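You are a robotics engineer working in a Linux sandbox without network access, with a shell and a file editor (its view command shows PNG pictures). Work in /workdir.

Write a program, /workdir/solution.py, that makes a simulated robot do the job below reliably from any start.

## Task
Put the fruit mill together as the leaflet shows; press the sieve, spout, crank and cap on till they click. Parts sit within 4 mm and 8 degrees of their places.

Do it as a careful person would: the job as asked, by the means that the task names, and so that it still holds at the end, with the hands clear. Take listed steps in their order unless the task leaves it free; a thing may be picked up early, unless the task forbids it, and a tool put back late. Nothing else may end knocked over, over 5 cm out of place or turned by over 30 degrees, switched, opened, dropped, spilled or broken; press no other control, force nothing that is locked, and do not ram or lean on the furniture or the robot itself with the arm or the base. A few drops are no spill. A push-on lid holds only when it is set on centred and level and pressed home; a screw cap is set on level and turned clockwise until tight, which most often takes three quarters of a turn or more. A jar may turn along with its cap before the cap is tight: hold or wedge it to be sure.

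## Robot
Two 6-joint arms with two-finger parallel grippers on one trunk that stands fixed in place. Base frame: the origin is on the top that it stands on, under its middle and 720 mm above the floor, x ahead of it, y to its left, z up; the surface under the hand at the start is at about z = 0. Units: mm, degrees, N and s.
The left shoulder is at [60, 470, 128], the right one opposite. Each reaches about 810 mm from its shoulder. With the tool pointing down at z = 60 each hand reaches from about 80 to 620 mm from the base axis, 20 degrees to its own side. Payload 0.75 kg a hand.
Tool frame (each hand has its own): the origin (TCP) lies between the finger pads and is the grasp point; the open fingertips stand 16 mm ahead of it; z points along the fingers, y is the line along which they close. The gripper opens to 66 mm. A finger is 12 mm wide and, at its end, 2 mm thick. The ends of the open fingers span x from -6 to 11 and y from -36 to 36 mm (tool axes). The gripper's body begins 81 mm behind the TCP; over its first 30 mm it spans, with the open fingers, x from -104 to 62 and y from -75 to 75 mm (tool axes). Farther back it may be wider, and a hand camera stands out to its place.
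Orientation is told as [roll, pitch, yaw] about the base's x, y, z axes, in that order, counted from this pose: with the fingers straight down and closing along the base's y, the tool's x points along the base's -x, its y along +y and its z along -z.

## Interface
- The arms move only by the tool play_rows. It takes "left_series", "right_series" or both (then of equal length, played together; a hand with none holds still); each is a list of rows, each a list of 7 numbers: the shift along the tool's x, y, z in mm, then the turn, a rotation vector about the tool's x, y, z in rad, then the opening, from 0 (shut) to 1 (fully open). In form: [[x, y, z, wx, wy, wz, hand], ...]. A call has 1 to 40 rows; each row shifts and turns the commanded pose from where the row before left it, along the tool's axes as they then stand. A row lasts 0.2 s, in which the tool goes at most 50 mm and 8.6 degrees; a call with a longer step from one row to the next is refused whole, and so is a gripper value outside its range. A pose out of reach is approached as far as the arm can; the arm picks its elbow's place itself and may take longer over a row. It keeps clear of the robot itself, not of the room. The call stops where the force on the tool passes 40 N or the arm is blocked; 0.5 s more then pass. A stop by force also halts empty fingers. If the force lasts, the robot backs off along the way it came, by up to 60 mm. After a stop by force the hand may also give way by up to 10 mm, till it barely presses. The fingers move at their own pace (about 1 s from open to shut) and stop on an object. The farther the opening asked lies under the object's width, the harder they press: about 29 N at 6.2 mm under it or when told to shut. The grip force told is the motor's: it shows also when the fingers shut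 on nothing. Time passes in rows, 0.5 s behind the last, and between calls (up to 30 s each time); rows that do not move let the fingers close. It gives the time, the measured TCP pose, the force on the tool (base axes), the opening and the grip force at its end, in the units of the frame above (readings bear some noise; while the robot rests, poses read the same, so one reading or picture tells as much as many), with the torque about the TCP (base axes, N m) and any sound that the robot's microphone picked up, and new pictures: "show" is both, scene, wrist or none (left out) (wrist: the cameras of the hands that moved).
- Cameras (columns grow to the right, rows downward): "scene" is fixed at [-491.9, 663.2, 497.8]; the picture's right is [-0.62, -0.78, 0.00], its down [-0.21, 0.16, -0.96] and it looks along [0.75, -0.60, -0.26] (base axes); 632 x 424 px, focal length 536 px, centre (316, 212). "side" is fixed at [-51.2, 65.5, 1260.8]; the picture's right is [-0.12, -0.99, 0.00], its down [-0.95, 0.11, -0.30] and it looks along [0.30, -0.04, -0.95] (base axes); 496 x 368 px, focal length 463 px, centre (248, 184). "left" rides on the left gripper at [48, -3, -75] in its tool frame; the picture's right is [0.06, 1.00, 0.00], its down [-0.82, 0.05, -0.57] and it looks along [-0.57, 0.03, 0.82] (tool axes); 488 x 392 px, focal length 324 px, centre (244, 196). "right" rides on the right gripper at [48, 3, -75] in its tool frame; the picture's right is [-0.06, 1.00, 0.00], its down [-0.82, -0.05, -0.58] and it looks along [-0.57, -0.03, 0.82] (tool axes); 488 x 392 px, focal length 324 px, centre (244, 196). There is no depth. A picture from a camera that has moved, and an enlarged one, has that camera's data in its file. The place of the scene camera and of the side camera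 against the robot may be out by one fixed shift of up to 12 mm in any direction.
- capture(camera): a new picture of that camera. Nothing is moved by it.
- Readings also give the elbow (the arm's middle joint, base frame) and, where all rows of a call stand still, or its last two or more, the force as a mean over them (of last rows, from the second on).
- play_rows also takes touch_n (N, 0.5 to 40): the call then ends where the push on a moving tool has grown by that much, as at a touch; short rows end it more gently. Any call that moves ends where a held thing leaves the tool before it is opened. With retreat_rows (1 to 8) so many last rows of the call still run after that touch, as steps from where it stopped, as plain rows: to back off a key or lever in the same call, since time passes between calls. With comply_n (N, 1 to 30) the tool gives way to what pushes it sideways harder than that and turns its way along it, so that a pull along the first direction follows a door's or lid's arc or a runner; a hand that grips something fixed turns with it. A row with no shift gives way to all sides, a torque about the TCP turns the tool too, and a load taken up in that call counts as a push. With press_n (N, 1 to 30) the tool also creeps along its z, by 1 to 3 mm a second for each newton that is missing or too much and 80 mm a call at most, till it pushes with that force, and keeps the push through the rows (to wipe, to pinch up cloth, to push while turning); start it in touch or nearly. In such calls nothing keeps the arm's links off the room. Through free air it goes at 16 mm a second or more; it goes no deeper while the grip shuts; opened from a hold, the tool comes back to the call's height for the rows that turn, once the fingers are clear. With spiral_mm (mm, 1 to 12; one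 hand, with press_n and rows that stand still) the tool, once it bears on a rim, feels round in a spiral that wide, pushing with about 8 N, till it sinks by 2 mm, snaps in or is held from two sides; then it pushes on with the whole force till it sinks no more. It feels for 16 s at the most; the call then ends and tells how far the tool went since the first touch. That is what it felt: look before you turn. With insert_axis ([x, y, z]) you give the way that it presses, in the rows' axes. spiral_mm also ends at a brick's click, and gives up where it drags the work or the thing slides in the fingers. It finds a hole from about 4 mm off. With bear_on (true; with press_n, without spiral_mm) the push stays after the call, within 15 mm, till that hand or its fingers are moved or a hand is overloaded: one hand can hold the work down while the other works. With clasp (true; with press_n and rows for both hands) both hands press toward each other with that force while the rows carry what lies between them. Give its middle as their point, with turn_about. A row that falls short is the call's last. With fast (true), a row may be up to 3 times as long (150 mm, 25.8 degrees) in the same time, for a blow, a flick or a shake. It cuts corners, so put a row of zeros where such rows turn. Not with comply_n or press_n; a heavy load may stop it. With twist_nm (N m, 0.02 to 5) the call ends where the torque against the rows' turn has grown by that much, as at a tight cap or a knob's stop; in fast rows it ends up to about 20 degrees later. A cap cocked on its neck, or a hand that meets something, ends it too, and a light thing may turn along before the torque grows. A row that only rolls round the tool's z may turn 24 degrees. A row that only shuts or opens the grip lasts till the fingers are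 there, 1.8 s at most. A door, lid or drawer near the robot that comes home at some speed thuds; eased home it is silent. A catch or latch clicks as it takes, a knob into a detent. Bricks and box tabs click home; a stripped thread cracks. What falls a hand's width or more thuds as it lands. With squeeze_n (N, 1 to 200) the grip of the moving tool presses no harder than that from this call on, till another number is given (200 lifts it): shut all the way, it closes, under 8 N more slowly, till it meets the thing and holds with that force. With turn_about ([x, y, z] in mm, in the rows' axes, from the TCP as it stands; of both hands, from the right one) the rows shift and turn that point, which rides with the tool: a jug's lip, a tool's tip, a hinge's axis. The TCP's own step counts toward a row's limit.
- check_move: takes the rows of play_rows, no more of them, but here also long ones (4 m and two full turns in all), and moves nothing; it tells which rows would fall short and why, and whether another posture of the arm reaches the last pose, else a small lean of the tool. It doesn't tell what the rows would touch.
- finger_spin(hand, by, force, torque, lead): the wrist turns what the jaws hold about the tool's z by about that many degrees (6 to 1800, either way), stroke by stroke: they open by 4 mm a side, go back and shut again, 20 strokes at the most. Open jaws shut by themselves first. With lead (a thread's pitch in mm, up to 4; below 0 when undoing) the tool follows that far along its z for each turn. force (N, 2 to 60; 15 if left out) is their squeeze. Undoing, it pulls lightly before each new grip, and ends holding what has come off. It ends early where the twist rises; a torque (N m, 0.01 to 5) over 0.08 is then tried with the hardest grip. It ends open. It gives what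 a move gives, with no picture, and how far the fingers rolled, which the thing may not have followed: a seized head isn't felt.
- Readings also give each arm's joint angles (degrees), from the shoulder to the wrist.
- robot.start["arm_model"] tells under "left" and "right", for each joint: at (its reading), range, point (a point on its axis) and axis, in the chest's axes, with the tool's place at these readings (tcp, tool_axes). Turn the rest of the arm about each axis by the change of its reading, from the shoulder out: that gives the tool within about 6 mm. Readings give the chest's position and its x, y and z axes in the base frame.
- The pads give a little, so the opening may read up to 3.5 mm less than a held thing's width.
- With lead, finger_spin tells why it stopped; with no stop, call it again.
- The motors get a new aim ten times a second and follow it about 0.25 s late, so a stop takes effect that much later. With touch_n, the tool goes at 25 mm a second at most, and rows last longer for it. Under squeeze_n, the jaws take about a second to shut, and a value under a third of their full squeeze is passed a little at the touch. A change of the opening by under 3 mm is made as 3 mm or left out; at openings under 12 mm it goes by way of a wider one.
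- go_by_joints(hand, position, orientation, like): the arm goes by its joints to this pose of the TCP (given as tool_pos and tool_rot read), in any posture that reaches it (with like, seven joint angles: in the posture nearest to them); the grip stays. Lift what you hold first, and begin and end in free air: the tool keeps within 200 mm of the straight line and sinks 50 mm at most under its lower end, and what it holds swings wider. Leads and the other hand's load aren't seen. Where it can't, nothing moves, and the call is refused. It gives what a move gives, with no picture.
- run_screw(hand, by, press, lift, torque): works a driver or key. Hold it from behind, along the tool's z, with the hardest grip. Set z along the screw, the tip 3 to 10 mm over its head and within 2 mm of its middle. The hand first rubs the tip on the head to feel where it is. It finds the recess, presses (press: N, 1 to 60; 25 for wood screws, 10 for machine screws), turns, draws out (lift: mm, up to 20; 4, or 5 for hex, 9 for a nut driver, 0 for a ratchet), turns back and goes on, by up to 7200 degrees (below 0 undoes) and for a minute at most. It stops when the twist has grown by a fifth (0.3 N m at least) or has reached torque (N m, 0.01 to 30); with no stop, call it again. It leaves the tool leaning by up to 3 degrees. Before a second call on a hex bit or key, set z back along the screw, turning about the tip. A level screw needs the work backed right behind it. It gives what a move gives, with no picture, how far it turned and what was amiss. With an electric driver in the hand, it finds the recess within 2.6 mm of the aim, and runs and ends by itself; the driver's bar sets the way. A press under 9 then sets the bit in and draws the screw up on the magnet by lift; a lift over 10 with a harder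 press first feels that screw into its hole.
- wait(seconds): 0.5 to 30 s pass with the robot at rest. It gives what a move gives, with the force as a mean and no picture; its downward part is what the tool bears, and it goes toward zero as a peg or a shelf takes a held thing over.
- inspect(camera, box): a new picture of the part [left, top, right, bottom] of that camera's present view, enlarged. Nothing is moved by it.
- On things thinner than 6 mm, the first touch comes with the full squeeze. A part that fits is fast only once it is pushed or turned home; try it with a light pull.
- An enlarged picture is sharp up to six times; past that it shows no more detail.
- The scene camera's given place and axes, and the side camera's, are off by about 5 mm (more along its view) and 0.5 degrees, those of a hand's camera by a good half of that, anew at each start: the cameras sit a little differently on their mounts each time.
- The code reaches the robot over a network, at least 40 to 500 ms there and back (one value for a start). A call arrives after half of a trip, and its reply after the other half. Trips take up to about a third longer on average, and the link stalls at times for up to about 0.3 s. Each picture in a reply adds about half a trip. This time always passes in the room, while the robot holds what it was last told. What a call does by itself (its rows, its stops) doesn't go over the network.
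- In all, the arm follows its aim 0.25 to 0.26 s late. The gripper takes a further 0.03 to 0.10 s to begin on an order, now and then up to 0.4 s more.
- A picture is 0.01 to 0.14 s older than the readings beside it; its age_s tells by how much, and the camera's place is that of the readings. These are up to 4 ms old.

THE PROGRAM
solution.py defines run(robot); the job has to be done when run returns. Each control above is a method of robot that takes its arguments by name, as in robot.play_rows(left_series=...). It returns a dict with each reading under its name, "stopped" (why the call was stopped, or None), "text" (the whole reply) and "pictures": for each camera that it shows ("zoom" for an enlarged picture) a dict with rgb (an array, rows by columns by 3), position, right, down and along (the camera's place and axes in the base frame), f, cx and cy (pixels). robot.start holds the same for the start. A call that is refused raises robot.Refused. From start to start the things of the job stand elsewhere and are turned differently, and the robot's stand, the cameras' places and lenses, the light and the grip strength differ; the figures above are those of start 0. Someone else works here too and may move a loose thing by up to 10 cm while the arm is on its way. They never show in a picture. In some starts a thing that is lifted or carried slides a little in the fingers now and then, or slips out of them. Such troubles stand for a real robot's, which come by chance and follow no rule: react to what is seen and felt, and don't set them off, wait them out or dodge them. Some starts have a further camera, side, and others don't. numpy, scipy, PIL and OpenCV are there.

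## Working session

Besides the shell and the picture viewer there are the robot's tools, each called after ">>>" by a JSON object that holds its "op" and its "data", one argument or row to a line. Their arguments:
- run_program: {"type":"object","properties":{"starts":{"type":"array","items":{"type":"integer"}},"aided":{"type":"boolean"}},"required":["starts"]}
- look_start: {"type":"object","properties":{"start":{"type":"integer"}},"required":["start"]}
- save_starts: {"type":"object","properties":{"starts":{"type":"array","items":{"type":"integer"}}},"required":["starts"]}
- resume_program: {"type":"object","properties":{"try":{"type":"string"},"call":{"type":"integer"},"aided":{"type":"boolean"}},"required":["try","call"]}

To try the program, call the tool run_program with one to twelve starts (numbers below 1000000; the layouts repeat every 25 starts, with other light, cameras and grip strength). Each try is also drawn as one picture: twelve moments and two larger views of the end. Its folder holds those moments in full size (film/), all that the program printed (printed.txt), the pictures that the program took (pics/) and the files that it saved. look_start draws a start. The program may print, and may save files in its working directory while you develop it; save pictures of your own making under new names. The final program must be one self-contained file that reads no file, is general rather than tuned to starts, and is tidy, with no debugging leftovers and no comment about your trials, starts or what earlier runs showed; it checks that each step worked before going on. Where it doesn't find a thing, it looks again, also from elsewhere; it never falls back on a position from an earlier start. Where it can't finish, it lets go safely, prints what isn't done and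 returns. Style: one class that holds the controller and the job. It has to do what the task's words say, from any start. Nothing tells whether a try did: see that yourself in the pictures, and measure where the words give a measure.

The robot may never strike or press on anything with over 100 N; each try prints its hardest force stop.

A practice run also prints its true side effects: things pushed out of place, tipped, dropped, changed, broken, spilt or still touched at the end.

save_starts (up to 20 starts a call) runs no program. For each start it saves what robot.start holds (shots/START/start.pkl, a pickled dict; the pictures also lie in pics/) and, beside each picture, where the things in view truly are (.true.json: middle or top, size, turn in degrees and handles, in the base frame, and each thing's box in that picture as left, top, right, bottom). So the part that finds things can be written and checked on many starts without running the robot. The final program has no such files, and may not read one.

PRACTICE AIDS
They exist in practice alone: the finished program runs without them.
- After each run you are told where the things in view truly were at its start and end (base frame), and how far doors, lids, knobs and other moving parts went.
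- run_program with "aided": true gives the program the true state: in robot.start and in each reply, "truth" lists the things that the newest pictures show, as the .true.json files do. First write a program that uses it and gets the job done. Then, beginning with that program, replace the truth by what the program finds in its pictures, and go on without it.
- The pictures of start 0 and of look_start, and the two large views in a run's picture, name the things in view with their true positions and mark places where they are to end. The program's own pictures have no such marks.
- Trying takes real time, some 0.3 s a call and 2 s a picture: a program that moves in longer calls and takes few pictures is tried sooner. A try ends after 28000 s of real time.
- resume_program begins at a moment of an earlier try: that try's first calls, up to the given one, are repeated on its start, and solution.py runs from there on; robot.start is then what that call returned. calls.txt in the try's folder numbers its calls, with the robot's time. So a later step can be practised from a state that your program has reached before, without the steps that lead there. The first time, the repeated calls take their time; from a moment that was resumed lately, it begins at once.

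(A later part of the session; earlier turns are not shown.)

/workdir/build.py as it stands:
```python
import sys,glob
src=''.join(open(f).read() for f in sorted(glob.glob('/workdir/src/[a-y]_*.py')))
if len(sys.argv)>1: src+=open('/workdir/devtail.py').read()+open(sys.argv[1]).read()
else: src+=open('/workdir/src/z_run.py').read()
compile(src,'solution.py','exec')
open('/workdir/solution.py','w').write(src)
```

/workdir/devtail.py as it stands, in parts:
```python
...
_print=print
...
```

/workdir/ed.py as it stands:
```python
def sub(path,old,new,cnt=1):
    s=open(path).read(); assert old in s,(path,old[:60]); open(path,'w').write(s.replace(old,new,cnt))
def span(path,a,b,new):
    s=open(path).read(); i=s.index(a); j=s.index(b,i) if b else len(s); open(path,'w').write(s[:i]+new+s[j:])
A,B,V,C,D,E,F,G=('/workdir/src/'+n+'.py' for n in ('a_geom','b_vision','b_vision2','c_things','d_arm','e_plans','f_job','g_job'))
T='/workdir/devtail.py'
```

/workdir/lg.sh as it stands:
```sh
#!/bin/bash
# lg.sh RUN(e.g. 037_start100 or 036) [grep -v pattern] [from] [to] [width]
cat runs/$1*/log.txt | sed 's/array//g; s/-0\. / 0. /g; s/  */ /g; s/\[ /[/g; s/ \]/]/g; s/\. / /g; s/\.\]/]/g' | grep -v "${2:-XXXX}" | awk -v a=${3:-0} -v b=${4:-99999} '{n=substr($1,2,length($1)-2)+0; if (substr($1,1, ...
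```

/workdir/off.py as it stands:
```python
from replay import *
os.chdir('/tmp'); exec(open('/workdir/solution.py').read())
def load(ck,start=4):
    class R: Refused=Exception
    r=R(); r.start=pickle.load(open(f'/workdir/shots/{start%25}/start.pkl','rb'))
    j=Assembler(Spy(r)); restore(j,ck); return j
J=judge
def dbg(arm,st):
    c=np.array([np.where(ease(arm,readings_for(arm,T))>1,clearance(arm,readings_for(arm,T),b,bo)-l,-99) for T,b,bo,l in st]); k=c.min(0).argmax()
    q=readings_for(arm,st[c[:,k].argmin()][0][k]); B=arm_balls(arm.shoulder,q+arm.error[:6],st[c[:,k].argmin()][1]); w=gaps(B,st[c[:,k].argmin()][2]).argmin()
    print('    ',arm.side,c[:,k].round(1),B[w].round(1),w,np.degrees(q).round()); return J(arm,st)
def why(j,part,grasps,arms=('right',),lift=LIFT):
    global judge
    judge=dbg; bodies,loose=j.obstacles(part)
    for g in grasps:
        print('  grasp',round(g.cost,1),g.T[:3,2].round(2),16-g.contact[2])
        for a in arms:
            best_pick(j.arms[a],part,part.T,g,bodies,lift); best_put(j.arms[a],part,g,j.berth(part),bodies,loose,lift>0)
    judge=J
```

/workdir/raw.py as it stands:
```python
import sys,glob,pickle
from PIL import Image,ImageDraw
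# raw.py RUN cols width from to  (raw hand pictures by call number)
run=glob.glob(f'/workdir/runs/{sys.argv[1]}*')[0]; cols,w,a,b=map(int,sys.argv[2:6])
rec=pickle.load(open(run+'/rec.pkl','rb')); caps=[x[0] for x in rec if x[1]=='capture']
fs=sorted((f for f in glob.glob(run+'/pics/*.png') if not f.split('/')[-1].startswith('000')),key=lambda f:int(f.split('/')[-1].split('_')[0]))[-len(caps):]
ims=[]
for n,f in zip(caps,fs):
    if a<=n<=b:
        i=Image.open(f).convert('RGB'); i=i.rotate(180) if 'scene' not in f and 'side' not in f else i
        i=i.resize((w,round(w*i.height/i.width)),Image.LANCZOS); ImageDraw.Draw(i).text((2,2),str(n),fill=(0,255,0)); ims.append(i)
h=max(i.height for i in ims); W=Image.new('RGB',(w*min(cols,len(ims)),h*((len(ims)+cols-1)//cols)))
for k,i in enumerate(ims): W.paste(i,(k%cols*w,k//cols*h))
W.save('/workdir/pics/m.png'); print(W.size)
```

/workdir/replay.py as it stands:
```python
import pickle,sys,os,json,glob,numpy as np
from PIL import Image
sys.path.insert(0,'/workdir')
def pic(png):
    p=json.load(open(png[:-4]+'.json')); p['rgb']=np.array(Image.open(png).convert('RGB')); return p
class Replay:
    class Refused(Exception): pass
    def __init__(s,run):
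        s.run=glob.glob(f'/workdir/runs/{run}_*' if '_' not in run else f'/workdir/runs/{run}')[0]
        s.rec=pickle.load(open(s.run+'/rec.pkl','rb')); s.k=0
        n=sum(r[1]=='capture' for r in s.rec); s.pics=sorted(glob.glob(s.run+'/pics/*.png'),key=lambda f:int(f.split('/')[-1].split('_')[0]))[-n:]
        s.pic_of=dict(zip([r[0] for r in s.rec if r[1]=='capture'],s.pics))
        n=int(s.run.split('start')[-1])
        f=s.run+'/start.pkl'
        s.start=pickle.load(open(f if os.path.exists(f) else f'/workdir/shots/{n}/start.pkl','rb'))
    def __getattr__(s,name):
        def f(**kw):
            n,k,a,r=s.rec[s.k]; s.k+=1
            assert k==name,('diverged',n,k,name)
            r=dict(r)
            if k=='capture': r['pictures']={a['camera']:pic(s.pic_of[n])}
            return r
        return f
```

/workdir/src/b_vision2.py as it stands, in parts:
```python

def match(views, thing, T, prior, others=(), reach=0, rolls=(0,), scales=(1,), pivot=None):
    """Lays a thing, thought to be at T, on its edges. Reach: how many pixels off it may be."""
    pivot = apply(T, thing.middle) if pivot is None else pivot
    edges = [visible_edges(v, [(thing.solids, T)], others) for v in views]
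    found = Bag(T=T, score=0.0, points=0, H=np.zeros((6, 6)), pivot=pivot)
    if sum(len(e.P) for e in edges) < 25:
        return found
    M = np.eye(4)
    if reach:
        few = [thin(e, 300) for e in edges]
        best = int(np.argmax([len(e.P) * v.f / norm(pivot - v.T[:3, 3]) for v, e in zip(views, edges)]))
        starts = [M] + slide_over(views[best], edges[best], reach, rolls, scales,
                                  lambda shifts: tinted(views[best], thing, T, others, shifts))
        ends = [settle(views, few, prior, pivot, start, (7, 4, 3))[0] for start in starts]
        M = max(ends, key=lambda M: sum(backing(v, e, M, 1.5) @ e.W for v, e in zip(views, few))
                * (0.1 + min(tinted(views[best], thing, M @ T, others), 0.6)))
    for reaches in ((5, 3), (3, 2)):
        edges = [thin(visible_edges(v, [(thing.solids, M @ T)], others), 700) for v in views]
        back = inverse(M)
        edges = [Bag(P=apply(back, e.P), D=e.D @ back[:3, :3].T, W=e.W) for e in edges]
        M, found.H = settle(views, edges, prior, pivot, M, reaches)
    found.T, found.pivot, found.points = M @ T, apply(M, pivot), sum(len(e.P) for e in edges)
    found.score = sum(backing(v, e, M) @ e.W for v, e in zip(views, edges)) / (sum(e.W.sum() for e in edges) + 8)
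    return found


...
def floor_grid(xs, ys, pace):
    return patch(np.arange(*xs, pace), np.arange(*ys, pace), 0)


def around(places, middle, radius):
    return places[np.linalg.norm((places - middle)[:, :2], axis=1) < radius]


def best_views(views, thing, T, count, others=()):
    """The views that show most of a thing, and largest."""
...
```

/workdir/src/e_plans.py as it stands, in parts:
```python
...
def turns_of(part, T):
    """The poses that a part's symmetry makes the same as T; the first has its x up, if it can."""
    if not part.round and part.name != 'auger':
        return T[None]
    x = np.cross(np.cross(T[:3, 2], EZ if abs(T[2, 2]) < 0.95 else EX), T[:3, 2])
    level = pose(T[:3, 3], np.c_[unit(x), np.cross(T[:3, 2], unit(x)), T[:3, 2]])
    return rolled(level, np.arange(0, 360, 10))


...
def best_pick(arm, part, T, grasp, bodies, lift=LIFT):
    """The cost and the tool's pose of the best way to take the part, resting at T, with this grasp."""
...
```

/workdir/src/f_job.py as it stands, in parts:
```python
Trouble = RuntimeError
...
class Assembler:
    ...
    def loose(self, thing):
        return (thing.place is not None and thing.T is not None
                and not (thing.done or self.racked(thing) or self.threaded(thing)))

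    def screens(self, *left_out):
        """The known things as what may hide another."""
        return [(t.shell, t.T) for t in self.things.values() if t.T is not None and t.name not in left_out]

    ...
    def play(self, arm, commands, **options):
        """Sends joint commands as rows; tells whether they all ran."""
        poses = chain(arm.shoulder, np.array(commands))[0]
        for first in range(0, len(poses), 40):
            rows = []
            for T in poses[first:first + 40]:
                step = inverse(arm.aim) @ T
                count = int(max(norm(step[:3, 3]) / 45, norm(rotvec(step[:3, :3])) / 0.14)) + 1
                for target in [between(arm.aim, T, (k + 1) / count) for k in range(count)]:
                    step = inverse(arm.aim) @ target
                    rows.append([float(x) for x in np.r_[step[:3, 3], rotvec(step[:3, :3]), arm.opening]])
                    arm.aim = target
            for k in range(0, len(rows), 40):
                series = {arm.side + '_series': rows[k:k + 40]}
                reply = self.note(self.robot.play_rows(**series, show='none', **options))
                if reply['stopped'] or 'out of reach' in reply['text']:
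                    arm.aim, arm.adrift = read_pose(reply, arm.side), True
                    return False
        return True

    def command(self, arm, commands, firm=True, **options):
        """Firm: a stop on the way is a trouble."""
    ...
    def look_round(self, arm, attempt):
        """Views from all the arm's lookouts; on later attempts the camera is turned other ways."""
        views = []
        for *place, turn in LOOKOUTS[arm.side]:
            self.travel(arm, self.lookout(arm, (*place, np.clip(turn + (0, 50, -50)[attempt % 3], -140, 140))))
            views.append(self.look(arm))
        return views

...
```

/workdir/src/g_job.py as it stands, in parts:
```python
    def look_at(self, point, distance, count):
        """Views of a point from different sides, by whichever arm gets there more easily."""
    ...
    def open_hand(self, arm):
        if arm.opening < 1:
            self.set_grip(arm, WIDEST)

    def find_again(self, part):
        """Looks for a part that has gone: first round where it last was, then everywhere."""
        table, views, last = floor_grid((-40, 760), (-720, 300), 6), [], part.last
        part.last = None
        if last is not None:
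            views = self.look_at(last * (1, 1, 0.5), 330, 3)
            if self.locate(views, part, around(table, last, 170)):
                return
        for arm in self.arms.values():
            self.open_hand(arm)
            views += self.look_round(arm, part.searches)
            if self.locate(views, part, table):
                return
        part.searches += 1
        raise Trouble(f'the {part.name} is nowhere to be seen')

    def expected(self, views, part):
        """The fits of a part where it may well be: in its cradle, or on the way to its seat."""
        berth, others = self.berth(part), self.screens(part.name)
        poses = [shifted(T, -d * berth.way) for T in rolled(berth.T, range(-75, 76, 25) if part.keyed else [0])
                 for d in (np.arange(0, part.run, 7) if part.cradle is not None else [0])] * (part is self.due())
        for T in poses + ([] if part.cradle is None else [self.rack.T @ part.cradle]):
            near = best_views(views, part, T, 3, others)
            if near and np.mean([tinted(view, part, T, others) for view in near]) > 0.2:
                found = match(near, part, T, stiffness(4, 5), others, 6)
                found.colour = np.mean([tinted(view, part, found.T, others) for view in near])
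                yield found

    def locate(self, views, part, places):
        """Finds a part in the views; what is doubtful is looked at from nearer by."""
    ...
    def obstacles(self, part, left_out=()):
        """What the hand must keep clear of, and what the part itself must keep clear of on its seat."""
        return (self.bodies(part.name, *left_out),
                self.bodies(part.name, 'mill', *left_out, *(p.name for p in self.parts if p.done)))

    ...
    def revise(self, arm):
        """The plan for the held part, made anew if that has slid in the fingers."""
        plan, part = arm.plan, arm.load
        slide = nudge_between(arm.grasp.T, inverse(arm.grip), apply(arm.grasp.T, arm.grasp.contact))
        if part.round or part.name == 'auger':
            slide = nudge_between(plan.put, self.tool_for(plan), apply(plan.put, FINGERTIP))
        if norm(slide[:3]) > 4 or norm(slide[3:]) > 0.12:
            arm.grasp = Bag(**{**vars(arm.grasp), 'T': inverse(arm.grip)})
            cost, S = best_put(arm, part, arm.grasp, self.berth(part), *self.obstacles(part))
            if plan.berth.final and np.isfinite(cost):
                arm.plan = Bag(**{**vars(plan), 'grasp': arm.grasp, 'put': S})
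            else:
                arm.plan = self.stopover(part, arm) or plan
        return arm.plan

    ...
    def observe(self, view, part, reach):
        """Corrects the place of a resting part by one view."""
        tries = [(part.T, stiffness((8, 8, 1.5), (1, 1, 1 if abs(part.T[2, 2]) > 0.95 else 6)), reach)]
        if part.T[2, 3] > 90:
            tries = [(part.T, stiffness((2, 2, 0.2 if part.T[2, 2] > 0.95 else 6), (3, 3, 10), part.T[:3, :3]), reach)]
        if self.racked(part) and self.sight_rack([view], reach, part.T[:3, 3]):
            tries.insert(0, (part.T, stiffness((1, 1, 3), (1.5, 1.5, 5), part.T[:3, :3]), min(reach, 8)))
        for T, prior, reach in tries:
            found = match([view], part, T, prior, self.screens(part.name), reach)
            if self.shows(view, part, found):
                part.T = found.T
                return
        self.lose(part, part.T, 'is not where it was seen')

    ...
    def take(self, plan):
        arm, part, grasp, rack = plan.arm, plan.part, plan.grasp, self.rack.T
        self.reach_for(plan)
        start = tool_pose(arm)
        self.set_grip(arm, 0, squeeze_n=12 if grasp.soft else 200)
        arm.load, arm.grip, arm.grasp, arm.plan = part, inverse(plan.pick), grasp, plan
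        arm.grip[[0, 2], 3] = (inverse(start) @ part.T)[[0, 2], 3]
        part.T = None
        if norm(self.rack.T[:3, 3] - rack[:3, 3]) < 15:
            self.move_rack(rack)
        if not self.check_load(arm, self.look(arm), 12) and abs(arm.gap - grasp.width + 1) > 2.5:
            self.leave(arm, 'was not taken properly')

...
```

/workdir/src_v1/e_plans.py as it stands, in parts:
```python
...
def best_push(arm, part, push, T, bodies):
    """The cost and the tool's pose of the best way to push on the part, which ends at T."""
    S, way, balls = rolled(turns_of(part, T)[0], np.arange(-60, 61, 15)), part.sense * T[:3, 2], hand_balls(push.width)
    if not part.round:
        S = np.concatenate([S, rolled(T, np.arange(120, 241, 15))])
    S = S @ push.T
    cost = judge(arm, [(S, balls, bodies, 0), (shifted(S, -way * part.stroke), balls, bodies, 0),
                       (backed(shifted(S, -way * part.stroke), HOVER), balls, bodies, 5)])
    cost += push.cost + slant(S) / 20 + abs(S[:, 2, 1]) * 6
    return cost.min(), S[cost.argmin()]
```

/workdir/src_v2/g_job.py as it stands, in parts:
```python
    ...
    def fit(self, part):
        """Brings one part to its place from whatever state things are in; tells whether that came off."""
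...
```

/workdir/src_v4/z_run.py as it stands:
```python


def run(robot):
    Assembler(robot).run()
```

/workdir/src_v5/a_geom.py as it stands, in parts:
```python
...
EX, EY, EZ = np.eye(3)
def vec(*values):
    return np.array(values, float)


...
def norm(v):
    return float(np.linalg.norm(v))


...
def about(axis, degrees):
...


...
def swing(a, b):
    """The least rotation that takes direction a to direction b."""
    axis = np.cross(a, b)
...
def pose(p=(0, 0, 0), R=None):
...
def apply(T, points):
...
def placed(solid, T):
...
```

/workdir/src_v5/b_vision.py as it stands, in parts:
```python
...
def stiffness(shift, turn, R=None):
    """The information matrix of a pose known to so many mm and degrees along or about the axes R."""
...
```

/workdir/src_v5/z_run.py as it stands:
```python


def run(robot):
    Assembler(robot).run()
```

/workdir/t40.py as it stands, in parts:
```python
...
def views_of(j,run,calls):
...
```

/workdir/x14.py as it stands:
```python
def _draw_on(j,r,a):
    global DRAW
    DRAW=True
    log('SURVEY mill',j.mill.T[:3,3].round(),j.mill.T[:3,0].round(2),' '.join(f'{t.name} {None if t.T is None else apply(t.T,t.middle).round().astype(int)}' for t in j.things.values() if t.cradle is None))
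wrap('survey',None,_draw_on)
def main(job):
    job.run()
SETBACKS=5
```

```bash
cd /workdir; grep -h "DROP \|FOUND\|  truth" runs/058_*/log.txt | sed 's/  */ /g' | cut -c1-120; ./lg.sh 058_start217 "tint" 120 140 120 | awk '{ if ($2!="match" || $4>0.13) print}' | head -40; python3 raw.py 058_start217 4 340 121 136
```

```text
[118] DROP auger from [ 266. -158. 286.] truth [200.0, -170.0, 17.0] 90
[79] DROP bowl from [ 355. -289. 26.] truth [317.0, -398.0, 29.0] 11
[89] FOUND bowl [ 316. -397. 27.] [-0. -0.17 0.98]
[89] truth [317.0, -398.0, 29.0] 11
[253] DROP spout from [ 361. -322. 190.] truth [540.0, 89.0, 16.0] 90
[299] FOUND spout [538. 93. 13.] [ 0.98 -0.2 0.02]
[299] truth [540.0, 89.0, 16.0] 90
[304] FOUND spout [533. 92. 16.] [ 0.99 -0.15 0.01]
[304] truth [540.0, 89.0, 16.0] 90
[308] FOUND spout [533. 92. 15.] [ 0.99 -0.16 0.02]
[308] truth [540.0, 89.0, 16.0] 90
[312] FOUND spout [533. 92. 15.] [ 0.99 -0.16 0.02]
[312] truth [540.0, 89.0, 16.0] 90
[82] FOUND cup [ 407. -289. 26.] [-0.01 -0. 1. ]
[82] truth [408.0, -294.0, 26.0] 0
[96] DROP cup from [ 334. -288. 45.] truth [408.0, -292.0, 26.0] 0
[106] FOUND cup [ 406. -288. 26.] [-0. -0.01 1. ]
[106] truth [408.0, -292.0, 26.0] 0
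[287] DROP collar from [309. -38. 121.] truth [315.0, -1117.0, -708.0] 90
[298] FOUND collar [401. 102. 72.] [-0.13 -0.75 -0.65]
[298] truth [677.0, -1676.0, -708.0] 90
[318] FOUND collar [342. 142. 17.] [-0.17 -0.96 -0.23]
[318] truth [677.0, -1676.0, -708.0] 90
[325] FOUND collar [418. 297. 66.] [-0.01 -0.01 -1. ]
[325] truth [677.0, -1676.0, -708.0] 90
[332] FOUND collar [352. 155. 23.] [-0.15 -0.91 0.39]
[332] truth [677.0, -1676.0, -708.0] 90
[59] DROP bowl from [ 311. -358. 49.] truth [159.0, -359.0, 36.0] 68
[69] FOUND bowl [ 157. -360. 36.] [-0.34 0.87 0.36]
[69] truth [159.0, -359.0, 36.0] 68
[200] DROP seal from [ 441. -122. 169.] truth [491.0, -88.0, 3.0] 180
[207] FOUND seal [493. -92. 3.] [0. 0.01 1. ]
[207] truth [491.0, -88.0, 3.0] 180
[211] FOUND seal [493. -91. 4.] [-0.01 0. 1. ]
[211] truth [491.0, -88.0, 3.0] 180
[215] FOUND seal [492. -92. 0.] [-0.02 0.01 1. ]
[215] truth [491.0, -88.0, 3.0] 180
[220] FOUND seal [494. -91. 2.] [ 0. -0.02 1. ]
[220] truth [491.0, -88.0, 3.0] 180
[53] FOUND bowl [ 173. -305. 23.] [-0.01 -0.01 1. ]
[53] truth [178.0, -304.0, 24.0] 0
[98] DROP cup from [ 321. -318. 174.] truth [244.0, -284.0, 26.0] 0
[108] FOUND cup [ 240. -286. 27.] [-0. -0. 1.]
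[108] truth [244.0, -284.0, 26.0] 0
[365] DROP crank from [ 349. -128. 110.] truth [373.0, -111.0, 19.0] 90
[375] FOUND crank [ 370. -114. 18.] [-0.03 -1. -0.02]
[375] truth [373.0, -111.0, 19.0] 90
[437] DROP cap from [388. -84. 109.] truth [422.0, -29.0, 19.0] 90
[447] FOUND cap [413. -26. 18.] [ 0.04 -1. 0. ]
[447] truth [422.0, -29.0, 19.0] 90
[541] DROP pusher from [ 456. -339. 217.] truth [469.0, -366.0, 49.0] 0
[552] FOUND pusher [ 463. -370. 50.] [0. 0. 1.]
[552] truth [469.0, -366.0, 49.0] 0
[57] DROP bowl from [ 316. -341. 32.] truth [334.0, -338.0, 36.0] 9
[67] FOUND bowl [ 335. -337. 36.] [ 0.12 -0.08 0.99]
[67] truth [334.0, -338.0, 36.0] 9
[203] DROP sieve from [ 306. -367. 190.] truth [394.0, -443.0, 22.0] 101
[213] FOUND sieve [ 395. -442. 21.] [ 0.38 -0.91 -0.18]
[213] truth [394.0, -443.0, 22.0] 101
[306] DROP collar from [ 308. -137. 111.] truth [250.0, -88.0, 20.0] 90
[317] FOUND collar [251. -87. 20.] [-0.7 0.71 0. ]
[317] truth [250.0, -88.0, 20.0] 90
[383] DROP crank from [ 308. -135. 107.] truth [302.0, -112.0, 19.0] 90
[393] FOUND crank [ 303. -110. 19.] [-0.09 -1. -0.03]
[393] truth [302.0, -112.0, 19.0] 90
[120] TROUBLE the auger is not in the fingers 
[121] grip 41 -> 41.0 0.1
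[121] FIND AGAIN auger [290.83 -251.47 305.35]
[122] grip 66.0 -> 66.0 0.1
[124] match mill 0.43 700 [-0.5 -0.2 -0.1] [0.1 -0.2 0.2]
[126] match mill 0.47 700 [0.3 0.6 0.2] [0 -0.1 0]
[129] match mill 0.45 528 [-0.3 0.6 1.2] [0.1 0.1 0]
[129] match rack 0.41 303 [-1.3 5.2 -0.3] [0.8 0.4 -0.4]
[129] match rack 0.21 370 [19 3.1 -0.8] [0.8 0.1 -0.4]
[129] match auger 0.23 1068 [9.5 -2.8 2.6] [-0.6 0 2.4]
[129] match auger 0.15 1081 [7 -5 0.8] [-1.4 -0.5 3.1]
[131] match mill 0.45 700 [-0.1 -1.4 -0.2] [0 -0.1 -0.1]
[133] match mill 0.45 440 [-1.5 0.1 1] [0.1 -0.5 -0.1]
[135] match mill 0.57 328 [0 -1.2 0.7] [0.1 -0.1 0]
[135] match auger 0.22 1157 [3.4 -3.3 2.5] [-0.4 -0.2 2.7]
[135] match auger 0.15 1110 [2.7 -0.2 1.8] [0.9 0.3 2.5]
(1360, 546)
```

View /workdir/pics/m.png

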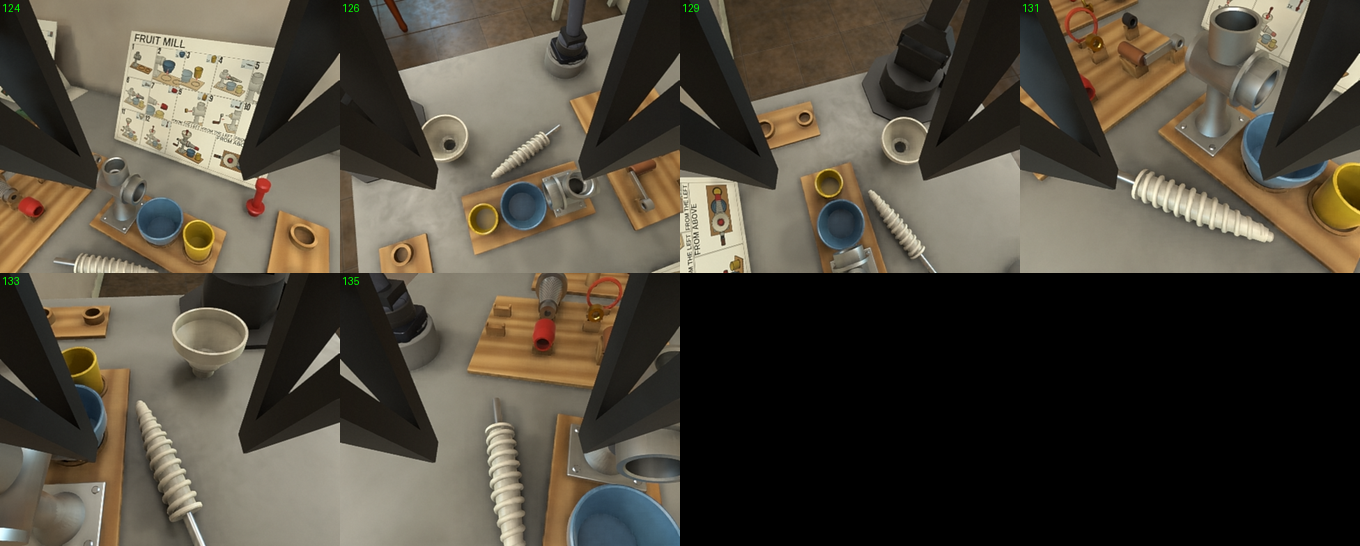

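```bash
cd /workdir; python3 - <<'E'
from ed import *
sub(B,"""def match(views""","""def match(views""")
s=open(B).read()
s+='''

def match_thread(views, thing, found, others):
    """Improves the fit of a screw that has rolled, by turning its model's thread to where the pictures have it."""
    if not any(solid.kind == 'cord' for solid in thing.solids):
        return found
    prior, fits = stiffness((4, 4, 8), 3, found.T[:3, :3]), []
    for turn in range(0, 360, 40):
        solids = [placed(solid, pose(R=about(EZ, turn))) for solid in thing.solids]
        fits.append((match(views, Bag(solids=solids), found.T, prior, others, pivot=found.pivot), solids))
    best, thing.solids = max(fits, key=lambda fit: fit[0].score)
    return Bag(**{**vars(found), **vars(best)})
'''
open(B,'w').write(s)
sub(G,"""                return False
            if found.score > enough""","""                return False
            others = self.screens(part.name)
            found = match_thread(best_views(views, part, found.T, 3, others), part, found, others)
            if found.score > enough""")
sub(G,"""            found = match([view], part, T, prior, self.screens(part.name), reach)
            if self.shows""","""            found = match([view], part, T, prior, self.screens(part.name), reach)
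            if self.loose(part) and found.score > 0.1:
                found = match_thread([view], part, found, self.screens(part.name))
            if self.shows""")
sub(G,"if part.round or part.name == 'auger':","if part.round:")
sub(E,"if not part.round and part.name != 'auger':","if not part.round:")
span(G,"    def find_again(self, part):","    def expected(",'''    def find_again(self, part):
        """Looks for a part that has gone: round where it last was, unless that has just failed, and everywhere."""
        table, views, last = floor_grid((-40, 760), (-720, 300), 6), [], part.last
        part.last, part.searches = None, part.searches + 1
        if last is not None and part.searches % 2:
            views = self.look_at(last * (1, 1, 0.5), 330, 3)
            if self.locate(views, part, around(table, last, 170)):
                return
        for arm in self.arms.values():
            self.open_hand(arm)
            views += self.look_round(arm, (part.searches - 1) // 2)
            if self.locate(views, part, table):
                return
        raise Trouble(f'the {part.name} is nowhere to be seen')

''')
sub(G,"        part.T = None\n        if norm(self.rack","        part.T, part.searches = None, 0\n        if norm(self.rack")
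E
python3 build.py x14.py; cat > t46.py <<'E'
exec(open('/workdir/t40.py').read().split("if __name__")[0])
def test(ck,lay,name,run,calls,near=None):
    j=load(f'/workdir/runs/{ck}.pkl',lay); p=j.things[name]; p.T=None
    for a in j.arms.values(): a.load=None
    vs=views_of(j,run,calls); t=time.time()
    j.look_at=lambda *a: (_print('look again',a),vs)[1]
    r=j.locate(vs,p,around(floor_grid((-40,760),(-720,300),6),p.last if near is None else near,170))
    _print(name,r,p.T is not None and (apply(p.T,p.middle),p.T[:3,2],match(vs,p,p.T,stiffness(1,1),j.screens(name)).score),round(time.time()-t),p.round)
test('058_start217/ck_trouble118',17,'auger','058_start217',(124,126,129),vec(290,-251,0))
test('058_start217/ck_trouble118',17,'auger','058_start217',(131,133,135),vec(290,-251,0))
E
python3 t46.py; ./lg.sh 058_start220 "tint" 289 340 120 | awk '{ if ($2!="match" || ($4>0.2 && $3=="collar")) print}' | head -40
```

```text
look again (array([ 202.91, -170.59,   16.16]), 240, 3)
auger False False 12 True
look again (array([ 197.86, -162.05,   15.26]), 240, 3)
auger False False 9 True
[289] TROUBLE the collar is not in the fingers 
[290] grip 35.4 -> 35.0 0.1
[290] FIND AGAIN collar [299.8 -28.31 105.53]
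[298] match collar 0.21 306 [3.2 4.8 -4.3] [-4.8 -0.1 -9.1]
[298] match collar 0.21 306 [2.2 -2 -3.7] [-4.8 -0.1 -9.2]
[298] match collar 0.31 95 [-10.2 4.8 2.2] [-0.1 0.1 0]
[298] match collar 0.29 35 [7 8.8 0.5] [0 0 -0]
[298] match collar 0.48 93 [2.6 -0.5 1] [6.4 0 -1.3]
[298] match collar 0.37 60 [0.7 0.4 -0.5] [0.2 0.1 -0.1]
[298] match collar 0.23 60 [3.3 -0.2 0.6] [5.5 -0.1 -0.9]
[298] match collar 0.26 46 [0.4 0 -0.3] [-0.1 0.4 -0.5]
[298] FOUND collar [401 102 72] [-0.13 -0.75 -0.65]
[298] truth [677.0, -1676.0, -708.0] 90
[298] collar: left cost 8.0 g1.8 w23.4 d1.5 pick z[0 0.2 -1] x[0.2 1 0.2] put z[0.3 -0.5 -0.8] x[0.2 0.9 -0.5]
[299] grip 41.4 -> 40.9 0.0
[302] TROUBLE the collar is not where it was seen 
[302] checkpoint trouble302
[303] FIND AGAIN collar [401.35 102.02 71.54]
[304] grip 66.0 -> 66.1 0.0
[311] match collar 0.28 235 [1.1 -1.4 -2.1] [0.2 0 -0.7]
[311] match collar 0.24 53 [-7.1 -9.3 2.5] [0.2 0 0]
[311] match collar 0.21 108 [0.1 1 -1] [0.7 1 -1]
[311] match collar 0.21 108 [0.3 -3.9 1.6] [10 5.9 3.3]
[311] match collar 0.22 108 [-0.2 -1 1.6] [1.4 0.9 0.5]
[311] match collar 0.22 107 [0.4 1.5 -0.7] [3.2 1.9 -2.5]
[311] match collar 0.22 108 [0 0.6 -0.7] [0.6 0.6 -0.6]
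[318] match collar 0.21 237 [2.6 -1.9 3.4] [1.4 -1.6 2.9]
[318] match collar 0.25 203 [-5.4 -1.1 3.8] [-1.3 -1.2 4.5]
[318] match collar 0.31 232 [1.9 3.7 -3.7] [7.8 -4.3 7.4]
[318] match collar 0.33 258 [-10.6 -0.1 -9.6] [-6.3 0.6 2]
[318] match collar 0.34 264 [-2.9 -0.5 -0.4] [-1.5 -3.4 11.8]
[318] match collar 0.33 257 [0.3 -2.2 -6] [-3.7 0.7 -0.3]
[318] match collar 0.23 255 [7.3 -1.7 -7.8] [-7.3 0.8 8.9]
[318] match collar 0.23 247 [0.3 0.1 -0.4] [-0.9 0.1 0.7]
[318] FOUND collar [342 142 17] [-0.17 -0.96 -0.23]
[318] truth [677.0, -1676.0, -708.0] 90
[318] TROUBLE the collar cannot be taken where it lies 
[318] checkpoint trouble318
[318] FIND AGAIN collar [341.6 142.24 16.69]
[325] match collar 0.21 297 [1 -0.9 -2.2] [-4.4 0.7 -2.9]Traceback (most recent call last):
  File "<stdin>", line 2, in <module>
  File "/workdir/ed.py", line 2, in sub
    s=open(path).read(); assert old in s,(path,old[:60]); open(path,'w').write(s.replace(old,new,cnt))
                                ^^^^^^^^
AssertionError: ('/workdir/src/b_vision.py', 'def match(views')
```

```bash
cd /workdir; cat > t48.py <<'E'
exec(open('/workdir/off.py').read())
def study(ck,lay,name,T):
    j=load(f'/workdir/runs/{ck}.pkl',lay); p=j.things[name]; p.T=T(p); j.margin=1
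    bodies,loose=j.obstacles(p)
    _print(name,'edge',apply(j.rack.T,j.rack.corners)[:,1].max()+35,'leaflet',j.things['leaflet'].T[:3,3])
    for a in j.arms.values():
        _print(a.side,[round(best_pick(a,p,p.T,g,bodies)[0],1) for g in p.grasps+p.rescues])
    return j,p
j,p=study('058_start219/ck_trouble299',19,'spout',lambda p:pose(vec(533,92,15.6)-swing(EZ,vec(.99,-.15,0))@p.middle,swing(EZ,vec(.99,-.15,0))))
why(j,p,p.grasps[:6:2]+p.rescues[:2],('left',))
j,p=study('058_start221/ck_trouble207',21,'seal',lambda p:pose((491,-88,0)))
E
python3 t48.py 2>&1 | cut -c1-260 | sed 's/np.float64//g'
```

```text
spout edge 149.4373045598087 leaflet [ 634.84 -214.92    1.18]
right [(inf), (inf), (inf), (inf), (inf), (inf), (inf), (inf), (inf), (inf), (inf), (inf), (inf), (inf), (inf)
left [(inf), (inf), (inf), (inf), (inf), (inf), (inf), (inf), (inf), (inf), (inf), (inf), (inf), (inf), (inf),
  grasp 0.0 [-0.87 -0.   -0.5 ] 6.0
     left [-99. -99. -99. -99. -99.] [516.2 198.1  87.4  14. ] 101 [-34.  73.  12. -16. 121. 151.]
Traceback (most recent call last):
  File "/workdir/t48.py", line 10, in <module>
    why(j,p,p.grasps[:6:2]+p.rescues[:2],('left',))
    ~~~^^^^^^^^^^^^^^^^^^^^^^^^^^^^^^^^^^^^^^^^^^^^
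  File "<string>", line 18, in why
  File "<string>", line 1306, in best_put
TypeError: 'bool' object is not subscriptable
```

```bash
cd /workdir && wc -l src/*.py && cat ed.py && cat build.py
```

```text
   249 src/a_geom.py
   208 src/b_vision.py
   180 src/b_vision2.py
   224 src/c_things.py
   200 src/d_arm.py
   271 src/e_plans.py
   308 src/f_job.py
   624 src/g_job.py
     4 src/z_run.py
  2268 total
def sub(path,old,new,cnt=1):
    s=open(path).read(); assert old in s,(path,old[:60]); open(path,'w').write(s.replace(old,new,cnt))
def span(path,a,b,new):
    s=open(path).read(); i=s.index(a); j=s.index(b,i) if b else len(s); open(path,'w').write(s[:i]+new+s[j:])
A,B,V,C,D,E,F,G=('/workdir/src/'+n+'.py' for n in ('a_geom','b_vision','b_vision2','c_things','d_arm','e_plans','f_job','g_job'))
T='/workdir/devtail.py'
import sys,glob
src=''.join(open(f).read() for f in sorted(glob.glob('/workdir/src/[a-y]_*.py')))
if len(sys.argv)>1: src+=open('/workdir/devtail.py').read()+open(sys.argv[1]).read()
else: src+=open('/workdir/src/z_run.py').read()
compile(src,'solution.py','exec')
open('/workdir/solution.py','w').write(src)
```

```bash
cd /workdir && cat src/b_vision2.py
```

```text
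def match(views, thing, T, prior, others=(), reach=0, rolls=(0,), scales=(1,), pivot=None):
    """Lays a thing, thought to be at T, on its edges. Reach: how many pixels off it may be."""
    pivot = apply(T, thing.middle) if pivot is None else pivot
    edges = [visible_edges(v, [(thing.solids, T)], others) for v in views]
    found = Bag(T=T, score=0.0, points=0, H=np.zeros((6, 6)), pivot=pivot)
    if sum(len(e.P) for e in edges) < 25:
        return found
    M = np.eye(4)
    if reach:
        few = [thin(e, 300) for e in edges]
        best = int(np.argmax([len(e.P) * v.f / norm(pivot - v.T[:3, 3]) for v, e in zip(views, edges)]))
        starts = [M] + slide_over(views[best], edges[best], reach, rolls, scales,
                                  lambda shifts: tinted(views[best], thing, T, others, shifts))
        ends = [settle(views, few, prior, pivot, start, (7, 4, 3))[0] for start in starts]
        M = max(ends, key=lambda M: sum(backing(v, e, M, 1.5) @ e.W for v, e in zip(views, few))
                * (0.1 + min(tinted(views[best], thing, M @ T, others), 0.6)))
    for reaches in ((5, 3), (3, 2)):
        edges = [thin(visible_edges(v, [(thing.solids, M @ T)], others), 700) for v in views]
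        back = inverse(M)
        edges = [Bag(P=apply(back, e.P), D=e.D @ back[:3, :3].T, W=e.W) for e in edges]
        M, found.H = settle(views, edges, prior, pivot, M, reaches)
    found.T, found.pivot, found.points = M @ T, apply(M, pivot), sum(len(e.P) for e in edges)
    found.score = sum(backing(v, e, M) @ e.W for v, e in zip(views, edges)) / (sum(e.W.sum() for e in edges) + 8)
    return found


# Against the table's colour: the mean and spread of log(r / g) and log(b / g), and the range of log(g).
TINTS = dict(blue=(-0.3, 0.14, 0.25, 0.12, -9, 9), yellow=(0.16, 0.1, -1.1, 0.33, -9, 9),
             red=(0.95, 0.3, -0.06, 0.14, -9, 9), wood=(0.24, 0.08, -0.38, 0.1, -9, 9),
             white=(0, 0.06, -0.04, 0.07, 0.04, 9), steel=(0, 0.08, 0, 0.1, -9, 9),
             brass=(0.27, 0.12, -0.85, 0.25, -9, 9), rust=(0.75, 0.22, -0.25, 0.15, -9, 9),
             brown=(0.45, 0.13, -0.25, 0.12, -9, 9), black=(0, 0.15, 0, 0.18, -9, -0.55))
OPPOSITES = dict(bare='wood', dull='white')


def table_tone(views, places):
    """The logarithm of the table's colour, from the commonest grey at these places."""
    found = []
    for view in views:
        uv, depth = project(view, places)
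        found.append(np.log(sample(view.smooth, uv[None])[0][in_picture(view, uv, depth)] + 8))
    found = np.vstack(found)
    hue = found[:, ::2] - found[:, 1:2]
    centre = vec(0.03, -0.1)
    for width in (0.25, 0.15, 0.1, 0.07, 0.07):
        weight = np.exp(-dots(hue - centre, hue - centre) / width ** 2) * (found[:, 1] > np.log(60))
        centre = weight @ hue / (weight.sum() + 1e-9)
    return np.r_[centre[0], 0, centre[1]] + np.median(found[weight >= 0.5 * weight.max(), 1])


def tint_at(view, name, pixels):
    """How much each of the pixels looks like the tint, from 0 to 1."""
    if name in OPPOSITES:
        return 1 - tint_at(view, OPPOSITES[name], pixels)
    if name not in view.maps:
        r, g, b = np.moveaxis(np.log(view.smooth + 8) - view.tone.astype(np.float32), -1, 0)
        a0, sa, b0, sb, low, high = TINTS[name]
        like = np.exp(-(((r - g - a0) / sa) ** 2 + ((b - g - b0) / sb) ** 2) ** 2 / 12)
        like *= np.clip(0.5 + np.minimum(g - low, high - g) / 0.2, 0, 1)
        view.maps[name] = np.rint(255 * cv2.GaussianBlur(like.astype(np.float32), (0, 0), 1.0)).astype(np.uint8)
    return sample(view.maps[name], pixels) / 255


def shown_at(views, middles, radius, others):
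    """For each view, the indices of the places that it shows."""
    shown = []
    for view in views:
        uv, depth = project(view, middles)
        margin = view.f * radius / np.maximum(depth, 50)
        near = np.flatnonzero((depth > 0) & (abs(uv - view.centre) < view.size / 2 + margin[:, None]).all(1))
        shown.append(near[~concealed(others, middles[near], view.T[:3, 3])])
    return shown


def mean_over(views, shown, places, marks, value):
    """For each place, the mean of value(view, points, pixels) over marks and views; near views count most."""
    total, count = np.zeros(len(places)), np.zeros(len(places))
    for view, near in zip(views, shown):
        if len(near):
            points = places[near, None] + marks
            uv, depth = project(view, points)
            weight = in_picture(view, uv, depth) * np.minimum(view.f / np.maximum(depth, 50), 1.0) ** 2
            total[near] += dots(value(view, points, uv), weight)
            count[near] += weight.sum(1)
    return total / (count + 0.07 * len(marks))


def colour_score(views, thing, R, places, shown=None):
    """How well the pictures' colours fit the thing, turned by R, at each of the places (0 to 1)."""
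    shown = shown or [np.arange(len(places))] * len(views)

    def likeness(name, marks):
        return mean_over(views, shown, places, marks, lambda view, _, uv: tint_at(view, name, uv))

    scores = [0.05 + 0.95 * likeness(name, marks @ R.T) for name, marks in thing.colours.items()]
    score = np.prod(scores, 0) ** (1 / len(scores))
    if thing.halo:
        score *= 1 - 0.8 * likeness(next(iter(thing.colours)), R @ thing.middle + band(thing.radius + 15, [0], 12))
    return score


def tinted(view, thing, T, others, shifts=None):
    """How much a part's place in the view, or each shift of it, shows its chief colour (1 where that tells nothing)."""
    if getattr(thing, 'place', None) is None or 'white' in thing.colours:
        return 1.0
    name, marks = next(iter(thing.colours.items()))
    points = apply(T, marks)
    uv, depth = project(view, points)
    uv = uv[in_picture(view, uv, depth) & ~concealed(view.hand + list(others), points, view.T[:3, 3])]
    if len(uv) < 3:
        return 1.0
    if shifts is None:
        return tint_at(view, name, uv[None]).mean()
    return tint_at(view, name, uv + shifts[:, None]).mean(1)


def edge_score(views, thing, R, places, shown):
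    """How well the edges that the thing shows from above fit the pictures, at each of the places."""
    P, D, W, _, _ = all_edges([(thing.solids, pose(R=R))], 900 * EZ)
    keep = np.flatnonzero((W > 0.5) & (abs(D[:, 2]) < 0.9))
    keep = keep[~concealed([(thing.solids, pose(R=R))], P[keep] + EZ, 900 * EZ)]
    keep = keep[np.linspace(0, len(keep) - 1, 40).astype(int)]

    def nearness(view, points, uv):
        run = project(view, points + D[keep])[0] - uv
        facing = np.round(np.arctan2(-run[..., 0], run[..., 1]) * 12 / np.pi).astype(int) % 12
        at = np.clip(uv + 0.5, 0, view.size - 1).astype(int)
        return edge_maps(view, 3)[facing, at[..., 1], at[..., 0]] / 100

    return mean_over(views, shown, places, P[keep], nearness).clip(0)


def candidates(views, thing, turns, places, count, others=(), by_edges=True):
    """The poses, resting on the table, that fit the pictures best."""
    offsets = [-EZ * (thing.corners @ R[2]).min() - vec(1, 1, 0) * (R @ thing.middle) for R in turns]
    name, marks = next(iter(thing.colours.items()))
    spread = np.vstack([marks @ R.T + offset for R, offset in zip(turns, offsets)])
    blur = Bag(colours={name: spread[::len(spread) // 30 + 1]}, middle=spread.mean(0), radius=thing.radius,
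               halo=thing.halo)
    rough = np.concatenate([
        colour_score(views, blur, np.eye(3), some, shown_at(views, some + blur.middle, thing.radius, others))
        for some in np.array_split(places, len(places) // 3000 + 1)])
    places = places[np.argsort(-rough)[:700]]
    shown = shown_at(views, places + blur.middle, thing.radius, others)
    poses, scores = [], []
    for R, offset in zip(turns, offsets):
        score = colour_score(views, thing, R, places + offset, shown)
        if by_edges:
            score *= 0.03 + edge_score(views, thing, R, places + offset, shown)
        for k in peaks(score, places, 0.5 * thing.radius, count):
            poses.append(pose(places[k] + offset, R))
            scores.append(score[k])
    ends = np.array([np.r_[apply(T, thing.middle), thing.radius * T[:3, 2], thing.radius * T[:3, 0] * (not thing.round)]
                     for T in poses])
    return [poses[k] for k in peaks(scores, ends, 0.5 * thing.radius, count)]


def evidence(found):
    """How much speaks for a fit: its edges, beyond what chance gives, and its colour."""
    return (found.score - 0.1) * np.sqrt(found.points * found.colour)


def floor_grid(xs, ys, pace):
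    return patch(np.arange(*xs, pace), np.arange(*ys, pace), 0)


def around(places, middle, radius):
    return places[np.linalg.norm((places - middle)[:, :2], axis=1) < radius]


def best_views(views, thing, T, count, others=()):
    """The views that show most of a thing, and largest."""
    points, worth = apply(T, thing.corners[::len(thing.corners) // 40 + 1]), []
    for view in views:
        uv, depth = project(view, points)
        shown = in_picture(view, uv, depth) & ~concealed(others, points, view.T[:3, 3])
        worth.append(shown.mean() ** 2 * view.f / max(depth.mean(), 100))
    return [views[k] for k in np.argsort(worth)[::-1][:count] if worth[k] > 0.15 * max(worth)]
```

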